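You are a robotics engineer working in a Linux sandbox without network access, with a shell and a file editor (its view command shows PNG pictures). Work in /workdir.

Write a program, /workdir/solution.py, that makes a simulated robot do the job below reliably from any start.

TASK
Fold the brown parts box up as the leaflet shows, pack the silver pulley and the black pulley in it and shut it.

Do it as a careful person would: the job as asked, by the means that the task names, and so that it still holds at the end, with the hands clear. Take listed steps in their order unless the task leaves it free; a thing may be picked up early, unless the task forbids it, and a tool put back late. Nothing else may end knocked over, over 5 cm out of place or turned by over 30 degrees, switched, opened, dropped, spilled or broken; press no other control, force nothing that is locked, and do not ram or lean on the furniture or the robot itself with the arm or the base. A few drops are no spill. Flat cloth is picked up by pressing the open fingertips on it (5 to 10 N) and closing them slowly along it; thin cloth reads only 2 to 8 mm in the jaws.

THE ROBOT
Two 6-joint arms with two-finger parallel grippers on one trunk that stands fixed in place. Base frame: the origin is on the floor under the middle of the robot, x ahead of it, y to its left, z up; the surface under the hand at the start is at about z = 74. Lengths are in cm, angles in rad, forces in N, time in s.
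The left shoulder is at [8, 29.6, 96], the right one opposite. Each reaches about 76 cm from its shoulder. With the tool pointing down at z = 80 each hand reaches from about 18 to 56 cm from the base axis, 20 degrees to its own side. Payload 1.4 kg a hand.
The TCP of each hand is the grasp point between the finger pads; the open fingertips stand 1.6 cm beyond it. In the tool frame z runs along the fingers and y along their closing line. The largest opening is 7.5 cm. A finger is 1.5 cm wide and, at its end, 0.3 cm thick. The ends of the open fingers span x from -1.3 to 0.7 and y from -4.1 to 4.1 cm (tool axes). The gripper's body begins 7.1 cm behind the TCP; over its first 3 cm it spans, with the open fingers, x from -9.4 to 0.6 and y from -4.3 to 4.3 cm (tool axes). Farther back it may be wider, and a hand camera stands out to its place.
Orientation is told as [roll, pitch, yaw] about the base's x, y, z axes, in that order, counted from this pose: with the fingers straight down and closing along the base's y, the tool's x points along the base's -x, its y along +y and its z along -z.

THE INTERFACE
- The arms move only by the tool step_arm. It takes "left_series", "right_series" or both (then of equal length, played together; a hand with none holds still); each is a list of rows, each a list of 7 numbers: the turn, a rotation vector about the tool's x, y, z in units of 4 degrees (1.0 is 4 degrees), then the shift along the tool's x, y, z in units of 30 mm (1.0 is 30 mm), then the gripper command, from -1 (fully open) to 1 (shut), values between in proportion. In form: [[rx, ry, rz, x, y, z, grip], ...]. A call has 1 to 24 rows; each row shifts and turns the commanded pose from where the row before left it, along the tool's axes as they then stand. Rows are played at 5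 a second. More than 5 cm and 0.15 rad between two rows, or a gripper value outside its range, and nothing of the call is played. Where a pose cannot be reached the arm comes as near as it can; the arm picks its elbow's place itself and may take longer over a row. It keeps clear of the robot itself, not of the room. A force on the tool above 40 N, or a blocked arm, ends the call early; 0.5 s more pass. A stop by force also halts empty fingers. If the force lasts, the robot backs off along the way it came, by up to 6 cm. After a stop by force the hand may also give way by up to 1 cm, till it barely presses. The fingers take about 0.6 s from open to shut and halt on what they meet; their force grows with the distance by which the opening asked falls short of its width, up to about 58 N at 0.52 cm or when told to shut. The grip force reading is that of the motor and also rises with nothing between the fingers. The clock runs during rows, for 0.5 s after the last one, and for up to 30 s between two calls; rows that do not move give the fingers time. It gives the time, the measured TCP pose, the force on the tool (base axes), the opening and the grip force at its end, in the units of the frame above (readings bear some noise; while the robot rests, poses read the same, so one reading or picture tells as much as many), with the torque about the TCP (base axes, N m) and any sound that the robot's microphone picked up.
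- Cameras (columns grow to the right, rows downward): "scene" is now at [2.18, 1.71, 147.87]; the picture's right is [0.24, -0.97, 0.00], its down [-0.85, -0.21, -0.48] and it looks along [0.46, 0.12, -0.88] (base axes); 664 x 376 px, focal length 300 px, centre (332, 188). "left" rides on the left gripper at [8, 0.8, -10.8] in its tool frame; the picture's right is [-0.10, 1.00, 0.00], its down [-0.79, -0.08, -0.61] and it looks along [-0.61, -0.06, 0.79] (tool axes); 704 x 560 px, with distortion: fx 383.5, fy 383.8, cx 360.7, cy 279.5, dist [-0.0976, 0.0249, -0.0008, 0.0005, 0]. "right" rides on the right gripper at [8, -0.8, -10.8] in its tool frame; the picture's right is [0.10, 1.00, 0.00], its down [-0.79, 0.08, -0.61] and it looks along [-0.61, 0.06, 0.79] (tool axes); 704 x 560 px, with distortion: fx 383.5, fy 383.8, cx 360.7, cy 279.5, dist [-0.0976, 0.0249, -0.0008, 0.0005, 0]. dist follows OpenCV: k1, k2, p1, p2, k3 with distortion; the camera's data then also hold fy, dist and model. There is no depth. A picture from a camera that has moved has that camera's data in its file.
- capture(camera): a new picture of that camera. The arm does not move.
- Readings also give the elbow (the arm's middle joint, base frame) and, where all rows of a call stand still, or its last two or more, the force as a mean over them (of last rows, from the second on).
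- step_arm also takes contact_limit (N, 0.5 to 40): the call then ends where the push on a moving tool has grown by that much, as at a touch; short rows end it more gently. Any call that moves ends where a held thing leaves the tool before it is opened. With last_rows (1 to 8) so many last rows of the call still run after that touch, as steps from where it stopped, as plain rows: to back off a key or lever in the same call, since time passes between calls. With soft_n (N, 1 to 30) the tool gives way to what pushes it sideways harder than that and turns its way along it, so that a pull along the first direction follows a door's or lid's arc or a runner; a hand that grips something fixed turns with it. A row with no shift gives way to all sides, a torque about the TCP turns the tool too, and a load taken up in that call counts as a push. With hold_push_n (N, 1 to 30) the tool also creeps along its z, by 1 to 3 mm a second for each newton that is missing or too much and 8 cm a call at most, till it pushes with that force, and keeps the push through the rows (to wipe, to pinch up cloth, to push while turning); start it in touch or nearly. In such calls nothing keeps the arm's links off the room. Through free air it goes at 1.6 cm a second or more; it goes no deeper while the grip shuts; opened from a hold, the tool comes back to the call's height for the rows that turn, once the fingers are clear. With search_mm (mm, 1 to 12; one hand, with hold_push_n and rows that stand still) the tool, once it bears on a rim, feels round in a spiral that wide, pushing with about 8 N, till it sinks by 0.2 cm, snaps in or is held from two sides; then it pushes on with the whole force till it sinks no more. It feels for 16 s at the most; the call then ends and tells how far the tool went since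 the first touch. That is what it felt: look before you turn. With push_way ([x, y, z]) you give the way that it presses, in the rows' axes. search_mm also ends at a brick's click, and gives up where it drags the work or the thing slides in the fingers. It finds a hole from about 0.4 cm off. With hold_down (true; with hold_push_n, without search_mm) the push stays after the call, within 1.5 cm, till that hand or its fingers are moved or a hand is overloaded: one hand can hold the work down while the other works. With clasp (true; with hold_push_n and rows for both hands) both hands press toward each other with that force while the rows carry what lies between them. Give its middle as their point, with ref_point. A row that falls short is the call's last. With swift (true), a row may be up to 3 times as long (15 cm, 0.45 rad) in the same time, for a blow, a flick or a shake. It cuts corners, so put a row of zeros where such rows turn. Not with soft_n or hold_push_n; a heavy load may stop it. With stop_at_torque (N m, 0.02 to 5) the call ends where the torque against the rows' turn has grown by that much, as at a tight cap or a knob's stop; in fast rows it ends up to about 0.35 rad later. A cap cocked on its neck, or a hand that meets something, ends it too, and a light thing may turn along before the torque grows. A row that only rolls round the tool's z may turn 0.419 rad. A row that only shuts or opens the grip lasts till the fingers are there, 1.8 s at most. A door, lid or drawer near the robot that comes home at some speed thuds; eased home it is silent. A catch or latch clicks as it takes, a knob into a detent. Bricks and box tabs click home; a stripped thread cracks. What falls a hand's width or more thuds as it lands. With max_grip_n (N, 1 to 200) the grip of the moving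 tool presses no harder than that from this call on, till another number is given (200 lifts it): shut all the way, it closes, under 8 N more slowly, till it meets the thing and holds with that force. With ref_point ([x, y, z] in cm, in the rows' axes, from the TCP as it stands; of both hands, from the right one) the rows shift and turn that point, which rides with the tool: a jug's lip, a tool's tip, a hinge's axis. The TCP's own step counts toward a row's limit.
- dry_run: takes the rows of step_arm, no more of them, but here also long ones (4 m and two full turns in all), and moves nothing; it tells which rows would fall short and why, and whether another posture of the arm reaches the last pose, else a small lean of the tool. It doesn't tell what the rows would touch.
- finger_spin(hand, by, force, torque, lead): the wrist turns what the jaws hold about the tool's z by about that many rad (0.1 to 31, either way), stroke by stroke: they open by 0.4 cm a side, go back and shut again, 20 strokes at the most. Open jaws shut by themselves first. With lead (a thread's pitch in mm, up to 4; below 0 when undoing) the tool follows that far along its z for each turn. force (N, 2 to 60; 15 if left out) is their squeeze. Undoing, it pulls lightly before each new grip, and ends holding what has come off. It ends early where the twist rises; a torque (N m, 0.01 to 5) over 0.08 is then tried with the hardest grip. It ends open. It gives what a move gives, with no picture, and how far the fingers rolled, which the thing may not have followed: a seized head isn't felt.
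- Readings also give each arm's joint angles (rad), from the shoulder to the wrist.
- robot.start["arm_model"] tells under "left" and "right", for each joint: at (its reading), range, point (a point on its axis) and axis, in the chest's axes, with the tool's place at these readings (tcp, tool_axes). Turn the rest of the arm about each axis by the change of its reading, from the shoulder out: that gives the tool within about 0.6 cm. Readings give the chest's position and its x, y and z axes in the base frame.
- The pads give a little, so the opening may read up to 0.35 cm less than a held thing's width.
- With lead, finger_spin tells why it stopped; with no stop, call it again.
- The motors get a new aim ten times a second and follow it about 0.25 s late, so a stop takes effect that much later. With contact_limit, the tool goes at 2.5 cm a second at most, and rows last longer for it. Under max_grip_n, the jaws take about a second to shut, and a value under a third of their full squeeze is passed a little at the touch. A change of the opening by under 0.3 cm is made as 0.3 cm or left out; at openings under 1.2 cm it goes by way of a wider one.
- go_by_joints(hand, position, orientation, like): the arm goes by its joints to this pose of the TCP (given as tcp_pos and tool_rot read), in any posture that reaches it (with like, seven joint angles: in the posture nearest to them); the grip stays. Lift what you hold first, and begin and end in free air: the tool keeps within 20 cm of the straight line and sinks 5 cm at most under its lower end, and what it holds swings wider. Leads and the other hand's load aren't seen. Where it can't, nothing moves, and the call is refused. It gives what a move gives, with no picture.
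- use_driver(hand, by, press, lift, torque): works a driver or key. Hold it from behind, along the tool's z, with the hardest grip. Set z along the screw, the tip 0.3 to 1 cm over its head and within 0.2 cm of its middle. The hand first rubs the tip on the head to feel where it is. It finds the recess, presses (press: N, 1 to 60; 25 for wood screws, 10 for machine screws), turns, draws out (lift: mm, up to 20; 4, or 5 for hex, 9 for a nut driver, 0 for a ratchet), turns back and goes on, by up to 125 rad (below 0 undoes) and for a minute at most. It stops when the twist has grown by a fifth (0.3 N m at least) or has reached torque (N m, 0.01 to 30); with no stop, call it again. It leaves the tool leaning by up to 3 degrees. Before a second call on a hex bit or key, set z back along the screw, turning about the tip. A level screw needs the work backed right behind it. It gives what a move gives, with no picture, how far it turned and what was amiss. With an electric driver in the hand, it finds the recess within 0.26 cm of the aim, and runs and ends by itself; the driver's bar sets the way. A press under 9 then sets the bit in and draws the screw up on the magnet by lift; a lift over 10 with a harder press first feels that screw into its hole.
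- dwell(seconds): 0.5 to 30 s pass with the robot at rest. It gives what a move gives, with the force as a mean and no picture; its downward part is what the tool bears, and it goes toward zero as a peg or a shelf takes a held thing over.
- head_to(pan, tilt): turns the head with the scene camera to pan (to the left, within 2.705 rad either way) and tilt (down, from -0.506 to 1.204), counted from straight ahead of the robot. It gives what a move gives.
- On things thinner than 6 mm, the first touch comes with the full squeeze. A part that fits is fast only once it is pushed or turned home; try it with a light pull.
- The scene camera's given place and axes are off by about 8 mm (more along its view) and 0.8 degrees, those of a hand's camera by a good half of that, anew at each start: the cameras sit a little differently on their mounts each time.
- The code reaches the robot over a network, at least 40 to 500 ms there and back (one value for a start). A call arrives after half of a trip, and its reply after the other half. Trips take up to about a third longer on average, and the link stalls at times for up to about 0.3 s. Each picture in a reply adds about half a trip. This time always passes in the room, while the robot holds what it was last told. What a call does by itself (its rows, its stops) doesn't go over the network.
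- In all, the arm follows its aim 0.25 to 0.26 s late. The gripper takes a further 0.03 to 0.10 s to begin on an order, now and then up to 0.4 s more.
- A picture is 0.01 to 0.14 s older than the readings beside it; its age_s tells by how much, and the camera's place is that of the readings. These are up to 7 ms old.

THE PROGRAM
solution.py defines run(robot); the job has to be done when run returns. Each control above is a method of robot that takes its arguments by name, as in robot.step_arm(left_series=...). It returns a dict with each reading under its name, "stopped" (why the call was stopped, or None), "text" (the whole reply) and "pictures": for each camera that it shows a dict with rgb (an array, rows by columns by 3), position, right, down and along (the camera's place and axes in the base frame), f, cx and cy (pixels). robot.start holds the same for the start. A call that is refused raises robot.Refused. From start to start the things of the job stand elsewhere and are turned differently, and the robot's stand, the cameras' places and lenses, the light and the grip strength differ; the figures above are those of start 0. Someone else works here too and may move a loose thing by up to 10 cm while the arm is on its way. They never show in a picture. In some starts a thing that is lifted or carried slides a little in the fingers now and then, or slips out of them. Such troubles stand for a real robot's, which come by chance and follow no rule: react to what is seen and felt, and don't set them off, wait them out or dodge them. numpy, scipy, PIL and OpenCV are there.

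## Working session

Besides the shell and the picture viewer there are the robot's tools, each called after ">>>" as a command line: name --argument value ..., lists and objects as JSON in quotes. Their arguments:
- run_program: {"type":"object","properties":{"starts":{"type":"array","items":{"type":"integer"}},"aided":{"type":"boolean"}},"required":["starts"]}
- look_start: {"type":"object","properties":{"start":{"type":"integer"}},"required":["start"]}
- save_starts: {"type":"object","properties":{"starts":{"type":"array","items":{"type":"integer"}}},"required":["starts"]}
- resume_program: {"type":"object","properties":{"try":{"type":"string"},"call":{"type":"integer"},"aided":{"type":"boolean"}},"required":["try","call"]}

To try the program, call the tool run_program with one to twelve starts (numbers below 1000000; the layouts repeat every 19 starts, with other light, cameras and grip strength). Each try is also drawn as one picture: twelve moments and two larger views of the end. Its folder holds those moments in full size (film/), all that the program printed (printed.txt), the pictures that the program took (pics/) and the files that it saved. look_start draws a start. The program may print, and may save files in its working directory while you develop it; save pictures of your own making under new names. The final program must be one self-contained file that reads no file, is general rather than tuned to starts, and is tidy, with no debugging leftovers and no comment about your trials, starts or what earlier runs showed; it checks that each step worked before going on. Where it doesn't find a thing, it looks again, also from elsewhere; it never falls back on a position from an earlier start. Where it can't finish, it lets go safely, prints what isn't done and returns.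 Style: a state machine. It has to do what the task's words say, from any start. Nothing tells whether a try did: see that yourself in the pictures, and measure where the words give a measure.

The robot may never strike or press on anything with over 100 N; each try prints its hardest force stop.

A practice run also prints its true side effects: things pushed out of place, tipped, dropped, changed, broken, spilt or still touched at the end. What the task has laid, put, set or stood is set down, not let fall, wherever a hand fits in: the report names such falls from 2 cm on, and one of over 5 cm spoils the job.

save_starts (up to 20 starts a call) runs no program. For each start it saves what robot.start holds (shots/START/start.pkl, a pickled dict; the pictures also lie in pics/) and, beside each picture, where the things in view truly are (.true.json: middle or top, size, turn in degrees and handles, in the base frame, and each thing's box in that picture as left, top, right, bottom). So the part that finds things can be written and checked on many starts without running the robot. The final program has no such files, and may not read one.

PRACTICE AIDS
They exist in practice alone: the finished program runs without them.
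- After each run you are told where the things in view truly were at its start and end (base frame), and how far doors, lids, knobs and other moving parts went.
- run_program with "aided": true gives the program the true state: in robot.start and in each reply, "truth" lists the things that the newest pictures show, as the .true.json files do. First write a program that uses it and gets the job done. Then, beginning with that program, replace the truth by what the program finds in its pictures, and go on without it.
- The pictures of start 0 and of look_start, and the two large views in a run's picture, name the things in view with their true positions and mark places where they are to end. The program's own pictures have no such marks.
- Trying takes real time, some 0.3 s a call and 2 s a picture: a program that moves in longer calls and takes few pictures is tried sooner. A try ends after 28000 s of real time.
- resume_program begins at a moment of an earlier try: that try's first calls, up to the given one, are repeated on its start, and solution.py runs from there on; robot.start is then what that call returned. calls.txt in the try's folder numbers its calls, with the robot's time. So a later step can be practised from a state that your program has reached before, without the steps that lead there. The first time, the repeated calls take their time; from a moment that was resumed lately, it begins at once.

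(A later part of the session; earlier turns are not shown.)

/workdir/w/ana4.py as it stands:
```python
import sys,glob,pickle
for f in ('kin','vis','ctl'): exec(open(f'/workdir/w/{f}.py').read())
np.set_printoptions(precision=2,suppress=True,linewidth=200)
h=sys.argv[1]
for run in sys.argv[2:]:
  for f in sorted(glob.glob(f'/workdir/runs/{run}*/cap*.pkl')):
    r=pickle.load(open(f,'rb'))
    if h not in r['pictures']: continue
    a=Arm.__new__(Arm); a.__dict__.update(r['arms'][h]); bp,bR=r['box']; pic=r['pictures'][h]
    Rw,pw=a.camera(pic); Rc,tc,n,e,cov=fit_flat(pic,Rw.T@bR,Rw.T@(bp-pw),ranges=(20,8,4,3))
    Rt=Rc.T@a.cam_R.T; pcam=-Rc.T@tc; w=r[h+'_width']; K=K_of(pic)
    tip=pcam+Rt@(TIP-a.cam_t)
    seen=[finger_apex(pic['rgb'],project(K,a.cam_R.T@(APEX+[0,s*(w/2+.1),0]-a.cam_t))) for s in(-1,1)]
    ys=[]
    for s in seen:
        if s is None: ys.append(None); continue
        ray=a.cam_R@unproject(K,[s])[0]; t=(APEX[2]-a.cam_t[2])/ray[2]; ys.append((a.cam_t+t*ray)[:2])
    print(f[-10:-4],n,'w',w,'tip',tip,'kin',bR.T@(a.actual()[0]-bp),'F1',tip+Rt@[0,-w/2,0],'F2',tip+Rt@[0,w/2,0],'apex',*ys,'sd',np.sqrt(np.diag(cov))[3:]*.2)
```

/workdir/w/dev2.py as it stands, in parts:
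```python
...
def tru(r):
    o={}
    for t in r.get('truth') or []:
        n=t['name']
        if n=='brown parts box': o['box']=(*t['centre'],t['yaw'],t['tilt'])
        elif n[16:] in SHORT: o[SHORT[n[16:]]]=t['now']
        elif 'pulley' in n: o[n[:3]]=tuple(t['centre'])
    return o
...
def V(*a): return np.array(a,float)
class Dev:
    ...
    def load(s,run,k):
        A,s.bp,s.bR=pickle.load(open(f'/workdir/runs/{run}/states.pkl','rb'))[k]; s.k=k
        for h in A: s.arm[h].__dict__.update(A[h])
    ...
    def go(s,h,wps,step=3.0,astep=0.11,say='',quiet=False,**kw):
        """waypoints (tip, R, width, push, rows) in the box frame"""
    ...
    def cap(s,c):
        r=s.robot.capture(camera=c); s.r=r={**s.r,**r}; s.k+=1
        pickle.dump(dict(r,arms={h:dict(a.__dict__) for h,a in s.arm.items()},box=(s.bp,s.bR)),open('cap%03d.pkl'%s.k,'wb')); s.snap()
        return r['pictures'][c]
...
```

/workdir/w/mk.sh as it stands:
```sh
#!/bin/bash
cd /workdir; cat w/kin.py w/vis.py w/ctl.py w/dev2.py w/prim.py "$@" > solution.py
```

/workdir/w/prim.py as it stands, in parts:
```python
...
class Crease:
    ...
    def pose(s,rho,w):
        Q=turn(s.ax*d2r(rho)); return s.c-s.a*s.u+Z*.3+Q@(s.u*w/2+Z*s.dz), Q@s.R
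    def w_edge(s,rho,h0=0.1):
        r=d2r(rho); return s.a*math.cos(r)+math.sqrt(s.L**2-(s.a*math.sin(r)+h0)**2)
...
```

>>> resume_program --try "025_start6" --call 43 --aided true

```text
start 6: the program ran to its end; ended at 101 s after 13 calls; force stops 0; side effects: none; picture: runs/026_start6/film.png
truly, at the start (base frame, cm): brown parts box middle [34.8, 3.3, 74.1], turned -19.0 degrees; silver pulley middle [51.8, -10.0, 75.3], turned 134.0 degrees; brown parts box inside top [34.9, 3.5, 74.3], turned -19.0 degrees; black pulley middle [29.3, -18.9, 75.3], turned 109.0 degrees; brown parts box left back ear middle [27.6, 16.4, 74.1], turned to 0.0 degrees (shut 90.0, open 0.0); brown parts box back wall middle [38.1, 12.9, 74.1], turned to -0.0 degrees (shut 90.0, open 0.0); brown parts box left side middle [24.3, 6.9, 74.1], turned to 0.0 degrees (shut 90.0, open 0.0); brown parts box left lid wing middle [31.7, 25.5, 74.1], turned to 0.0 degrees (shut 90.0, open 0.0); brown parts box lid middle [41.2, 22.0, 74.1], turned to 0.0 degrees (shut 90.0, open 0.0); brown parts box inner wall middle [30.1, -10.5, 74.1], turned to 0.0 degrees (shut 90.0, open 0.0); brown parts box right back ear middle [48.6, 9.3, 74.1], turned to 0.0 degrees (shut 90.0, open 0.0); brown parts box left front ear middle [21.0, -2.8, 74.1], turned to 0.0 degrees (shut 90.0, open 0.0); brown parts box wall top middle [30.8, -8.4, 74.1], turned to 0.0 degrees (shut 90.0, open 0.0); brown parts box front wall middle [31.6, -6.3, 74.1], turned to -0.0 degrees (shut 90.0, open 0.0); brown parts box right side middle [45.3, -0.3, 74.1], turned to 0.0 degrees (shut 90.0, open 0.0); brown parts box right lid wing middle [50.9, 19.0, 74.1], turned to 0.0 degrees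 (shut 90.0, open 0.0)
truly, at the end (base frame, cm): brown parts box middle [35.0, 3.2, 74.2], turned -19.0 degrees; silver pulley middle [51.8, -10.0, 75.3], turned 134.0 degrees; brown parts box inside top [35.1, 3.4, 74.3], turned -19.0 degrees; black pulley middle [29.3, -18.9, 75.3], turned 109.0 degrees; brown parts box right side middle [45.5, -0.3, 74.5], turned to 9.3 degrees (shut 90.0, open 0.0); brown parts box right front ear middle [42.2, -10.0, 74.5], turned to -0.0 degrees (shut 90.0, open 0.0); brown parts box front wall middle [31.8, -6.4, 74.2], turned to 0.2 degrees (shut 90.0, open 0.0); brown parts box wall top middle [31.0, -8.5, 74.2], turned to -0.0 degrees (shut 90.0, open 0.0); brown parts box inner wall middle [30.3, -10.7, 74.2], turned to -0.0 degrees (shut 90.0, open 0.0); brown parts box right back ear middle [48.7, 9.2, 74.5], turned to 0.0 degrees (shut 90.0, open 0.0); brown parts box back wall middle [38.2, 12.8, 74.1], turned to -0.0 degrees (shut 90.0, open 0.0); brown parts box lid flap middle [44.2, 30.6, 74.1], turned to 0.0 degrees (shut 90.0, open 0.0); brown parts box left side middle [24.5, 6.8, 74.2], turned to 0.0 degrees (shut 90.0, open 0.0); brown parts box left front ear middle [21.2, -2.9, 74.2], turned to 0.1 degrees (shut 90.0, open 0.0); brown parts box left lid wing middle [31.7, 25.4, 74.2], turned to 0.0 degrees (shut 90.0, open 0.0); brown parts box lid middle [41.3, 21.9, 74.1], turned to 0.0 degrees (shut 90.0, open 0.0)
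truly, parts that move: brown parts box left back ear turns from 90 (shut) to 0 (open) degrees: 0 at the start, 0 to 0 on the way, 0 at the end; brown parts box back wall turns from 90 (shut) to 0 (open) degrees: -0 at the start, -0 to -0 on the way, -0 at the end; brown parts box left side turns from 90 (shut) to 0 (open) degrees: 0 at the start, 0 to 0 on the way, 0 at the end; brown parts box left lid wing turns from 90 (shut) to 0 (open) degrees: 0 at the start, 0 to 0 on the way, 0 at the end; brown parts box lid turns from 90 (shut) to 0 (open) degrees: 0 at the start, 0 to 0 on the way, 0 at the end; brown parts box inner wall turns from 90 (shut) to 0 (open) degrees: 0 at the start, 0 to 0 on the way, -0 at the end; brown parts box right back ear turns from 90 (shut) to 0 (open) degrees: 0 at the start, 0 to 0 on the way, 0 at the end; brown parts box left front ear turns from 90 (shut) to 0 (open) degrees: 0 at the start, 0 to 0.1 on the way, 0.1 at the end
44 r  to [ 9.67 -4.    0.15] err [-0.2  -0.06 -0.44] [-0.5  0.   0.1] F [  0.   -0.1 -18.7] w7.5 g0.0 RS=4 B(34.9,3.3,74.1,-19.0,0)
45 r  to [ 9.49 -4.    0.16] err [-0.02 -0.05 -0.44] [-0.4  0.   0.1] F [ -0.1   0.  -18.6] w7.0 g10.8 RS=4 B(35.0,3.2,74.1,-19.0,0)
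46 r rho 5 to [ 9.39 -4.    0.6 ] err [-0.18  0.02 -0.54] [0.7 2.1 0. ] F [  0.   -0.1 -17.7] w6.9 g16.6 RS=12 B(35.0,3.2,74.1,-19.0,0)
47 r rho 10 to [ 9.33 -4.    0.9 ] err [-0.22 -0.01 -0.55] [0.8 2.6 0.1] F [ -0.1  -0.1 -17.2] w6.8 g12.0 RS=20 B(35.0,3.2,74.1,-19.0,0)
48 r rho 15 to [ 9.23 -4.    1.19] err [-0.5  -0.03 -0.6 ] [0.6 2.3 0.1] F [ -0.   -0.4 -17.4] w5.6 g0.1 RS=9 B(34.9,3.3,74.1,-19.0,0)
49 r rho 20 to [ 8.55 -4.    1.26] err [-0.99 -0.1  -0.91] [0.1 3.2 0.2] F [  0.4  -0.5 -17.2] w2.8 g0.0 RS=9 B(35.0,3.2,74.1,-19.0,0)
50 r rho 25 to [ 7.18 -4.    0.89] err [ 0.13 -0.08 -0.44] [0.2 1.3 0.1] F [ -1.3  -0.  -16.7] w2.4 g0.1 RS=9 B(35.0,3.2,74.1,-19.0,0)
51 r rho 30 to [ 6.95 -4.    0.9 ] err [ 0.27 -0.12 -0.34] [0.3 1.2 0.2] F [ -1.9  -0.1 -16.5] w2.4 g0.2 RS=9 B(35.0,3.2,74.1,-19.0,0)
52 r rho 35 to [ 6.9  -4.    0.99] err [ 0.27 -0.08 -0.33] [-0.   1.3  0.1] F [ -1.8   0.1 -16.8] w2.4 g0.1 RS=9 B(35.0,3.2,74.1,-19.0,0)
53 r rho 40 to [ 6.83 -4.    1.06] err [ 0.26 -0.07 -0.32] [ 0.   1.2 -0.1] F [ -1.9   0.2 -17. ] w2.4 g0.0 RS=9 B(35.0,3.2,74.1,-19.0,0)
54 r end to [ 6.86 -4.    1.09] err [ 0.22 -0.09 -0.35] [ 0.1  1.3 -0.1] F [ -1.9   0.1 -17. ] w2.4 g0.1 RS=9 B(35.0,3.2,74.1,-19.0,0)
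55 dwell 8 RS=9 B(35.0,3.2,74.1,-19.0,0)
56 r off to [ 9.42 -4.    6.3 ] err [ 0.2  -0.18 -0.42] [-0.8 -0.  -0.1] F [-0.2  0.6  1.2] w7.1 g0.1 RS=9 B(35.0,3.2,74.2,-19.0,0)
```

```bash
cd /workdir; cat > w/e.py <<'E'
def run(robot):
    d=Dev(robot); d.load('025_start6',30); h='right'
    k=Crease((9.15,-4),(1,0),3.92,1); f=V(0,0,-22); rho=0
    while rho<40:
        rho+=2 if rho<24 else 4; w=min(k.w_edge(rho),d.r[h+'_width'])
        r=d.go(h,[(*k.pose(rho,w),0,f,6)],quiet=True); print(rho,r[h+'_width'],r[h+'_gripper_force'],tru(r)['RS'],end=' | ')
        if r[h+'_gripper_force']<1 or r[h+'_width']<3: break
    d.cap(h)
E
w/mk.sh w/e.py
```

```text
(no output)
```

>>> resume_program --try "025_start6" --call 30 --aided true

```text
start 6: the program ran to its end; ended at 55 s after 5 calls; force stops 0; side effects: pk box is still touched; picture: runs/027_start6/film.png
truly, at the start (base frame, cm): brown parts box middle [34.8, 3.3, 74.1], turned -19.0 degrees; silver pulley middle [51.8, -10.0, 75.3], turned 134.0 degrees; brown parts box inside top [34.9, 3.5, 74.3], turned -19.0 degrees; black pulley middle [29.3, -18.9, 75.3], turned 109.0 degrees; brown parts box left back ear middle [27.6, 16.4, 74.1], turned to 0.0 degrees (shut 90.0, open 0.0); brown parts box back wall middle [38.1, 12.9, 74.1], turned to -0.0 degrees (shut 90.0, open 0.0); brown parts box left side middle [24.3, 6.9, 74.1], turned to 0.0 degrees (shut 90.0, open 0.0); brown parts box left lid wing middle [31.7, 25.5, 74.1], turned to 0.0 degrees (shut 90.0, open 0.0); brown parts box lid middle [41.2, 22.0, 74.1], turned to 0.0 degrees (shut 90.0, open 0.0); brown parts box inner wall middle [30.1, -10.5, 74.1], turned to 0.0 degrees (shut 90.0, open 0.0); brown parts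 box right back ear middle [48.6, 9.3, 74.1], turned to 0.0 degrees (shut 90.0, open 0.0); brown parts box left front ear middle [21.0, -2.8, 74.1], turned to 0.0 degrees (shut 90.0, open 0.0); brown parts box wall top middle [30.8, -8.4, 74.1], turned to 0.0 degrees (shut 90.0, open 0.0); brown parts box front wall middle [31.6, -6.3, 74.1], turned to -0.0 degrees (shut 90.0, open 0.0); brown parts box right side middle [45.3, -0.3, 74.1], turned to 0.0 degrees (shut 90.0, open 0.0); brown parts box right lid wing middle [50.9, 19.0, 74.1], turned to 0.0 degrees (shut 90.0, open 0.0)
truly, at the end (base frame, cm): brown parts box middle [34.9, 3.3, 74.1], turned -19.0 degrees; silver pulley middle [51.8, -10.0, 75.3], turned 134.0 degrees; brown parts box inside top [35.0, 3.4, 74.3], turned -19.0 degrees; black pulley middle [29.3, -18.9, 75.3], turned 109.0 degrees; brown parts box right side middle [45.5, -0.3, 74.2], turned to 0.0 degrees (shut 90.0, open 0.0); brown parts box right front ear middle [42.2, -10.0, 74.2], turned to 0.0 degrees (shut 90.0, open 0.0); brown parts box front wall middle [31.7, -6.3, 74.2], turned to 0.0 degrees (shut 90.0, open 0.0); brown parts box wall top middle [31.0, -8.5, 74.2], turned to -0.0 degrees (shut 90.0, open 0.0); brown parts box inner wall middle [30.2, -10.6, 74.2], turned to -0.0 degrees (shut 90.0, open 0.0); brown parts box right back ear middle [48.7, 9.2, 74.2], turned to 0.0 degrees (shut 90.0, open 0.0); brown parts box back wall middle [38.2, 12.9, 74.2], turned to 0.0 degrees (shut 90.0, open 0.0); brown parts box left side middle [24.4, 6.8, 74.2], turned to 0.0 degrees (shut 90.0, open 0.0); brown parts box left front ear middle [21.1, -2.9, 74.2], turned to 0.0 degrees (shut 90.0, open 0.0); brown parts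 box lid flap middle [44.2, 30.6, 74.1], turned to 0.0 degrees (shut 90.0, open 0.0); brown parts box right lid wing middle [51.0, 18.9, 74.2], turned to 0.0 degrees (shut 90.0, open 0.0); brown parts box left lid wing middle [31.7, 25.5, 74.2], turned to 0.0 degrees (shut 90.0, open 0.0)
truly, parts that move: brown parts box left back ear turns from 90 (shut) to 0 (open) degrees: 0 at the start, 0 to 0 on the way, 0 at the end; brown parts box back wall turns from 90 (shut) to 0 (open) degrees: -0 at the start, -0 to -0 on the way, 0 at the end; brown parts box left side turns from 90 (shut) to 0 (open) degrees: 0 at the start, 0 to 0 on the way, 0 at the end; brown parts box left lid wing turns from 90 (shut) to 0 (open) degrees: 0 at the start, 0 to 0 on the way, 0 at the end; brown parts box lid turns from 90 (shut) to 0 (open) degrees: 0 at the start, 0 to 0 on the way, 0 at the end; brown parts box inner wall turns from 90 (shut) to 0 (open) degrees: 0 at the start, 0 to 0 on the way, -0 at the end; brown parts box right back ear turns from 90 (shut) to 0 (open) degrees: 0 at the start, 0 to 0 on the way, 0 at the end; brown parts box left front ear turns from 90 (shut) to 0 (open) degrees: 0 at the start, 0 to 0 on the way, 0 at the end
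2 6.8 14.3 5.1 | 4 6.78 13.2 8.5 | 6 6.76 11.5 11.7 | 8 6.22 0.1 0.0 |
```

```bash
cd /workdir; cat > w/e.py <<'E'
def run(robot):
    d=Dev(robot); d.load('025_start6',28); h='right'
    k=Crease((9.15,-4),(1,0),3.92,1); k.a=1.0; W=k.a+k.L+.45; f=V(0,0,-22); p,R=k.pose(-3,W)
    d.go(h,[(p+Z*5,R,W),(p+Z*1,R,W),(p,R,W,f*0,3),(p,R,W,f*.3,2)],max_grip_n=200)
    p,R=k.pose(-2,W-.45)
    d.go(h,[(p,R,W-.45,f*.3,2),(p,R,W-.45,f,2)])
    d.go(h,[(p,R,0,f,1),(p,R,0,f,4)],max_grip_n=12); d.cap(h)
    for rho in (6,14,22,30,38):
        w=min(k.w_edge(rho),d.r[h+'_width'])
        r=d.go(h,[(*k.pose(rho,w),0,f,4)],quiet=True); print(rho,r[h+'_width'],r[h+'_gripper_force'],tru(r)['RS'],end=' | ')
        if r[h+'_gripper_force']<1 or r[h+'_width']<3: break
    d.cap(h)
E
w/mk.sh w/e.py
```

```text
(no output)
```

>>> resume_program --try "025_start6" --call 28 --aided true

```text
start 6: the program ran to its end; ended at 59 s after 8 calls; force stops 0; side effects: pk box is still touched; picture: runs/028_start6/film.png
truly, at the start (base frame, cm): brown parts box middle [34.8, 3.3, 74.1], turned -19.0 degrees; silver pulley middle [51.8, -10.0, 75.3], turned 134.0 degrees; brown parts box inside top [34.9, 3.5, 74.3], turned -19.0 degrees; black pulley middle [29.3, -18.9, 75.3], turned 109.0 degrees; brown parts box left back ear middle [27.6, 16.4, 74.1], turned to 0.0 degrees (shut 90.0, open 0.0); brown parts box back wall middle [38.1, 12.9, 74.1], turned to -0.0 degrees (shut 90.0, open 0.0); brown parts box left side middle [24.3, 6.9, 74.1], turned to 0.0 degrees (shut 90.0, open 0.0); brown parts box left lid wing middle [31.7, 25.5, 74.1], turned to 0.0 degrees (shut 90.0, open 0.0); brown parts box lid middle [41.2, 22.0, 74.1], turned to 0.0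 degrees (shut 90.0, open 0.0); brown parts box inner wall middle [30.1, -10.5, 74.1], turned to 0.0 degrees (shut 90.0, open 0.0); brown parts box right back ear middle [48.6, 9.3, 74.1], turned to 0.0 degrees (shut 90.0, open 0.0); brown parts box left front ear middle [21.0, -2.8, 74.1], turned to 0.0 degrees (shut 90.0, open 0.0); brown parts box wall top middle [30.8, -8.4, 74.1], turned to 0.0 degrees (shut 90.0, open 0.0); brown parts box front wall middle [31.6, -6.3, 74.1], turned to -0.0 degrees (shut 90.0, open 0.0); brown parts box right side middle [45.3, -0.3, 74.1], turned to 0.0 degrees (shut 90.0, open 0.0); brown parts box right lid wing middle [50.9, 19.0, 74.1], turned to 0.0 degrees (shut 90.0, open 0.0)
truly, at the end (base frame, cm): brown parts box middle [34.8, 3.4, 74.1], turned -19.0 degrees; silver pulley middle [51.8, -10.0, 75.3], turned 134.0 degrees; brown parts box inside top [34.8, 3.5, 74.3], turned -19.0 degrees; black pulley middle [29.3, -18.9, 75.3], turned 109.0 degrees; brown parts box right side middle [45.3, -0.3, 74.4], turned to 6.3 degrees (shut 90.0, open 0.0); brown parts box right front ear middle [41.9, -9.9, 74.4], turned to 0.0 degrees (shut 90.0, open 0.0); brown parts box front wall middle [31.5, -6.2, 74.2], turned to 0.0 degrees (shut 90.0, open 0.0); brown parts box wall top middle [30.7, -8.4, 74.2], turned to -0.0 degrees (shut 90.0, open 0.0); brown parts box inner wall middle [30.0, -10.5, 74.2], turned to -0.0 degrees (shut 90.0, open 0.0); brown parts box right back ear middle [48.5, 9.2, 74.4], turned to 0.0 degrees (shut 90.0, open 0.0); brown parts box back wall middle [38.1, 12.9, 74.2], turned to 0.0 degrees (shut 90.0, open 0.0); brown parts box left side middle [24.3, 7.0, 74.2], turned to 0.0 degrees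 (shut 90.0, open 0.0); brown parts box left front ear middle [20.9, -2.7, 74.2], turned to 0.0 degrees (shut 90.0, open 0.0); brown parts box lid flap middle [44.2, 30.7, 74.2], turned to -0.0 degrees (shut 90.0, open 0.0); brown parts box right lid wing middle [50.9, 18.9, 74.1], turned to 0.0 degrees (shut 90.0, open 0.0); brown parts box left lid wing middle [31.7, 25.6, 74.2], turned to -0.0 degrees (shut 90.0, open 0.0)
truly, parts that move: brown parts box left back ear turns from 90 (shut) to 0 (open) degrees: 0 at the start, 0 to 0 on the way, 0 at the end; brown parts box back wall turns from 90 (shut) to 0 (open) degrees: -0 at the start, -0 to -0 on the way, 0 at the end; brown parts box left side turns from 90 (shut) to 0 (open) degrees: 0 at the start, 0 to 0 on the way, 0 at the end; brown parts box left lid wing turns from 90 (shut) to 0 (open) degrees: 0 at the start, 0 to 0 on the way, -0 at the end; brown parts box lid turns from 90 (shut) to 0 (open) degrees: 0 at the start, 0 to 0 on the way, 0 at the end; brown parts box inner wall turns from 90 (shut) to 0 (open) degrees: 0 at the start, 0 to 0 on the way, -0 at the end; brown parts box right back ear turns from 90 (shut) to 0 (open) degrees: 0 at the start, 0 to 0 on the way, 0 at the end; brown parts box left front ear turns from 90 (shut) to 0 (open) degrees: 0 at the start, 0 to 0 on the way, 0 at the end
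29 r  to [10.83 -4.    0.16] err [-0.13 -0.03 -0.16] [-0.  -0.1 -0.2] F [-0.1 -0.3 -5.9] w5.4 g0.0  B(34.8,3.3,74.1,-19.0,0)
30 r  to [10.61 -4.    0.21] err [-0.25  0.02 -0.53] [0.3 1.1 0.1] F [  0.1  -0.2 -20.2] w5.0 g0.8  B(34.9,3.3,74.1,-19.0,0)
31 r  to [10.61 -4.    0.21] err [-0.25 -0.01 -0.54] [0.3 1.1 0.1] F [  0.   -0.3 -20.2] w4.9 g14.1  B(34.9,3.3,74.1,-19.0,0)
6 4.89 11.9 9.4 | 14 4.83 8.9 18.8 | 22 2.48 0.0 6.3 |
```

```bash
cd /workdir; python3 w/ana4.py right 028 | cut -c1-110
```

```text
cap032 121 w 4.91 tip [10.56 -4.06  0.22] kin [10.36 -4.01 -0.33] F1 [13.01 -4.07  0.11] F2 [ 8.11 -4.06  0.34
cap036 49 w 2.48 tip [ 9.61 -3.9   0.38] kin [ 9.3  -4.19  0.27] F1 [10.79 -3.9   0.76] F2 [ 8.43 -3.91  0.01]
```

```bash
cd /workdir; ls; ls w; wc -l w/*.py; cat w/mk.sh; cat w/kin.py; cat w/ctl.py
```

```text
pics
runs
shots
solution.py
start0
w
a.png
ana1.py
ana2.py
ana3.py
ana4.py
col.npy
crops.py
ctl.py
dev.py
dev2.py
e.py
fitcol.py
kin.py
last.sh
lib0.py
m0.png
m1.png
mk.sh
mont.py
off.npy
outline.py
prim.py
rect.py
rect2.py
vis.py
   22 w/ana1.py
   39 w/ana2.py
   32 w/ana3.py
   18 w/ana4.py
   13 w/crops.py
   67 w/ctl.py
   81 w/dev.py
   99 w/dev2.py
   12 w/e.py
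   29 w/fitcol.py
   45 w/kin.py
   14 w/lib0.py
    9 w/mont.py
   59 w/outline.py
   21 w/prim.py
   26 w/rect.py
   14 w/rect2.py
  110 w/vis.py
  710 total
#!/bin/bash
cd /workdir; cat w/kin.py w/vis.py w/ctl.py w/dev2.py w/prim.py "$@" > solution.py
import numpy as np, math
from scipy.spatial.transform import Rotation as Rot
R0 = np.diag([-1., 1., -1.])
def rpy2R(r): return Rot.from_euler('xyz', r).as_matrix() @ R0
def R2rpy(R): return Rot.from_matrix(R @ R0).as_euler('xyz')
def fk_model(m, q, chest=np.array([0,0,96.])):
    R=np.eye(3); t=np.zeros(3); pts=[]
    for a,p,at,qi in zip(m['axis'],m['point'],m['at'],q):
        a=np.array(a);p=np.array(p)
        pts.append(R@p+t+chest)
        if not a.any(): continue
        Ri=Rot.from_rotvec(a/np.linalg.norm(a)*(qi-at)).as_matrix()
        t=R@(p-Ri@p)+t; R=R@Ri
    return R@np.array(m['tcp'])+t+chest, R@np.array(m['tool_axes']).T, pts

LO=np.array([-2.583,-1.536,0.035,-1.536,0.035,-2.059]); HI=np.array([3.019,2.059,3.054,1.536,3.107,2.059])
def Rx(a): c,s=math.cos(a),math.sin(a); return np.array([[1,0,0],[0,c,-s],[0,s,c]])
def Ry(a): c,s=math.cos(a),math.sin(a); return np.array([[c,0,s],[0,1,0],[-s,0,c]])
def Rz(a): c,s=math.cos(a),math.sin(a); return np.array([[c,-s,0],[s,c,0],[0,0,1]])
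def fk(h,q):
    s=1 if h=='left' else -1
    A=Rz(-s*q[0]); p0=np.array([6,30*s,96.])+A@[2,0,0]
    A=A@Ry(q[1]); p1=p0+A@[0,0,26.4]
    A=A@Ry(q[2]-math.pi/2); p2=p1+A@[24.5,0,6]
    A=A@Ry(q[3]-math.pi/2); p3=p2+A@[0,0,-7.4]
    A=A@Rx(s*(q[4]-math.pi/2))@Rz(s*q[5])
    return p3+A@[-4.4,0,-16.63], A@R0, (p0,p1,p2,p3)
def ik(h,p,R):
    s=1 if h=='left' else -1
    A=R@R0
    W=p-A@[-4.4,0,-16.63]-[6,30*s,96]
    az=math.atan2(W[1],W[0]); B=Rz(-az)@A
    # B = Ry(t) Rx(a) Rz(b)
    a=math.asin(np.clip(-B[1,2],-1,1)); t=math.atan2(B[0,2],B[2,2]); b=math.atan2(B[1,0],B[1,1])
    r=math.hypot(W[0],W[1])-2+7.4*math.sin(t); z=W[2]+7.4*math.cos(t)
    L1,L2=26.4,math.hypot(24.5,6); d=math.hypot(r,z)
    c=(d*d-L1*L1-L2*L2)/(2*L1*L2)
    e=math.acos(np.clip(c,-1,1))
    q2=math.atan2(r,z)-math.atan2(L2*math.sin(e),L1+L2*math.cos(e))
    q3=e+math.atan2(6,24.5)
    q=np.array([-s*az,q2,q3,t-q2-q3+math.pi,s*a+math.pi/2,s*b])
    return q, L1+L2-d
def margin(h,p,R):
    q,sl=ik(h,p,R)
    return min(np.min(q-LO),np.min(HI-q),sl/10)

STIFF = np.array([80., 80., 80., 10., 10., 10.])
TIP = np.array([-0.27, 0, 1.82])
APEX = np.array([0.52, 0, 1.5])
def unit(v): v = np.asarray(v, float); return v / np.linalg.norm(v)
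def rotvec(R): return Rot.from_matrix(R).as_rotvec()
def turn(v): return Rot.from_rotvec(v).as_matrix()
def jacobian(h, q):
    p, R, (p0, p1, p2, p3) = fk(h, q); s = 1 if h == 'left' else -1; tip = p + R @ TIP
    A = Rz(-s * q[0]); y = A[:, 1]
    axes = [np.array([0, 0, -s]), y, y, y, s * (A @ Ry(q[1] + q[2] + q[3] - math.pi))[:, 0], -s * R[:, 2]]
    at = [np.array([6, 30 * s, 96.]), p0, p1, p2, p3, p3]
    return np.array([np.r_[np.cross(a, tip - o), a] for a, o in zip(axes, at)]).T
class Arm:
    def __init__(self, side, reply):
        self.side = side; s = 1 if side == 'left' else -1
        along = unit([-8, -0.8 * s, 10.43]); right = unit([-0.1 * s, 1, 0])
        self.mount_R = np.stack([right, np.cross(along, right), along], 1); self.mount_t = np.array([8, 0.8 * s, -10.8])
        self.cam_R, self.cam_t = self.mount_R.copy(), self.mount_t.copy()
        self.offset, self.shift = np.zeros(6), np.zeros(3)
        self.read(reply); self.aim = self.reading; self.width = reply[side + '_width']
        self.goal = self.actual(); self.push = np.zeros(3)
    def read(self, reply):
        h = self.side
        self.reading = np.array(reply[h + '_tcp_pos'], float), rpy2R(reply[h + '_tool_rot'])
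        self.q = ik(h, *self.reading)[0]
    def joints_at(self, pic):
        R = np.array([pic['right'], pic['down'], pic['along']]).T @ self.mount_R.T
        R = Rot.from_matrix(R).as_matrix()
        return ik(self.side, pic['position'] - R @ self.mount_t, R)[0]
    def actual(self, q=None):
        p, R, _ = fk(self.side, (self.q if q is None else q) + self.offset)
        return p + R @ TIP + self.shift, R
    def camera(self, pic):
        tip, R = self.actual(self.joints_at(pic))
        return R @ self.cam_R, tip + R @ (self.cam_t - TIP)
    def joints_for(self, tip, R):
        return ik(self.side, tip - self.shift - R @ TIP, R)[0] - self.offset
    def command(self, tip, R, push):
        q = self.joints_for(tip, R)
        q = q + jacobian(self.side, q)[:3].T @ push / 100 / STIFF
        return fk(self.side, q)[:2]
    def felt(self):
        """Force that the motors put on the fingertips, joint friction included."""
        tau = (ik(self.side, *self.aim)[0] - self.q) * STIFF; w = 1 / np.array([.3, .6, .6, .08, .08, .08])
        return np.linalg.lstsq(jacobian(self.side, self.q)[:3].T / 100 * w[:, None], tau * w, rcond=None)[0]
    def set_fingertips(self, pic, width):
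        K = K_of(pic); half = width / 2 + 0.1
        seen = [finger_apex(pic['rgb'], project(K, self.mount_R.T @ (APEX + [0, s * half, 0] - self.mount_t))) for s in (-1, 1)]
        if seen[0] is None or seen[1] is None: return False
        rays = unproject(K, seen); r = rays @ self.mount_R.T
        depth = np.linalg.lstsq(np.c_[-r[0], r[1]], [0, 2 * half, 0], rcond=None)[0]
        self.apex = depth @ rays / 2; self.cam_t = APEX - self.cam_R @ self.apex
        return True
    def calibrate(self, views):
        """views: (joint readings, camera axes, camera place) as measured on the blank."""
        def misfit(v):
            out = [v[:6] / [0.05, 0.015, 0.015, 0.04, 0.04, 0.03], v[6:9] / 3.0, v[9:] / 0.008]
            for q, Rc, pc in views:
                p, R, _ = fk(self.side, q + v[:6])
                out += [(pc + Rc @ self.apex - p - R @ APEX - v[6:9]) / 0.08, rotvec(Rc @ (R @ turn(v[9:]) @ self.mount_R).T) / 0.003]
            return np.concatenate(out)
        fit = least_squares(misfit, np.zeros(12), loss='soft_l1', f_scale=2.0); v = fit.x
        self.offset, self.shift = v[:6], v[6:9]
        self.cam_R = turn(v[9:]) @ self.mount_R; self.cam_t = APEX - self.cam_R @ self.apex
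        self.goal = self.actual(ik(self.side, *self.aim)[0])
        return float(np.sqrt(np.mean(fit.fun[12:] ** 2)))
```

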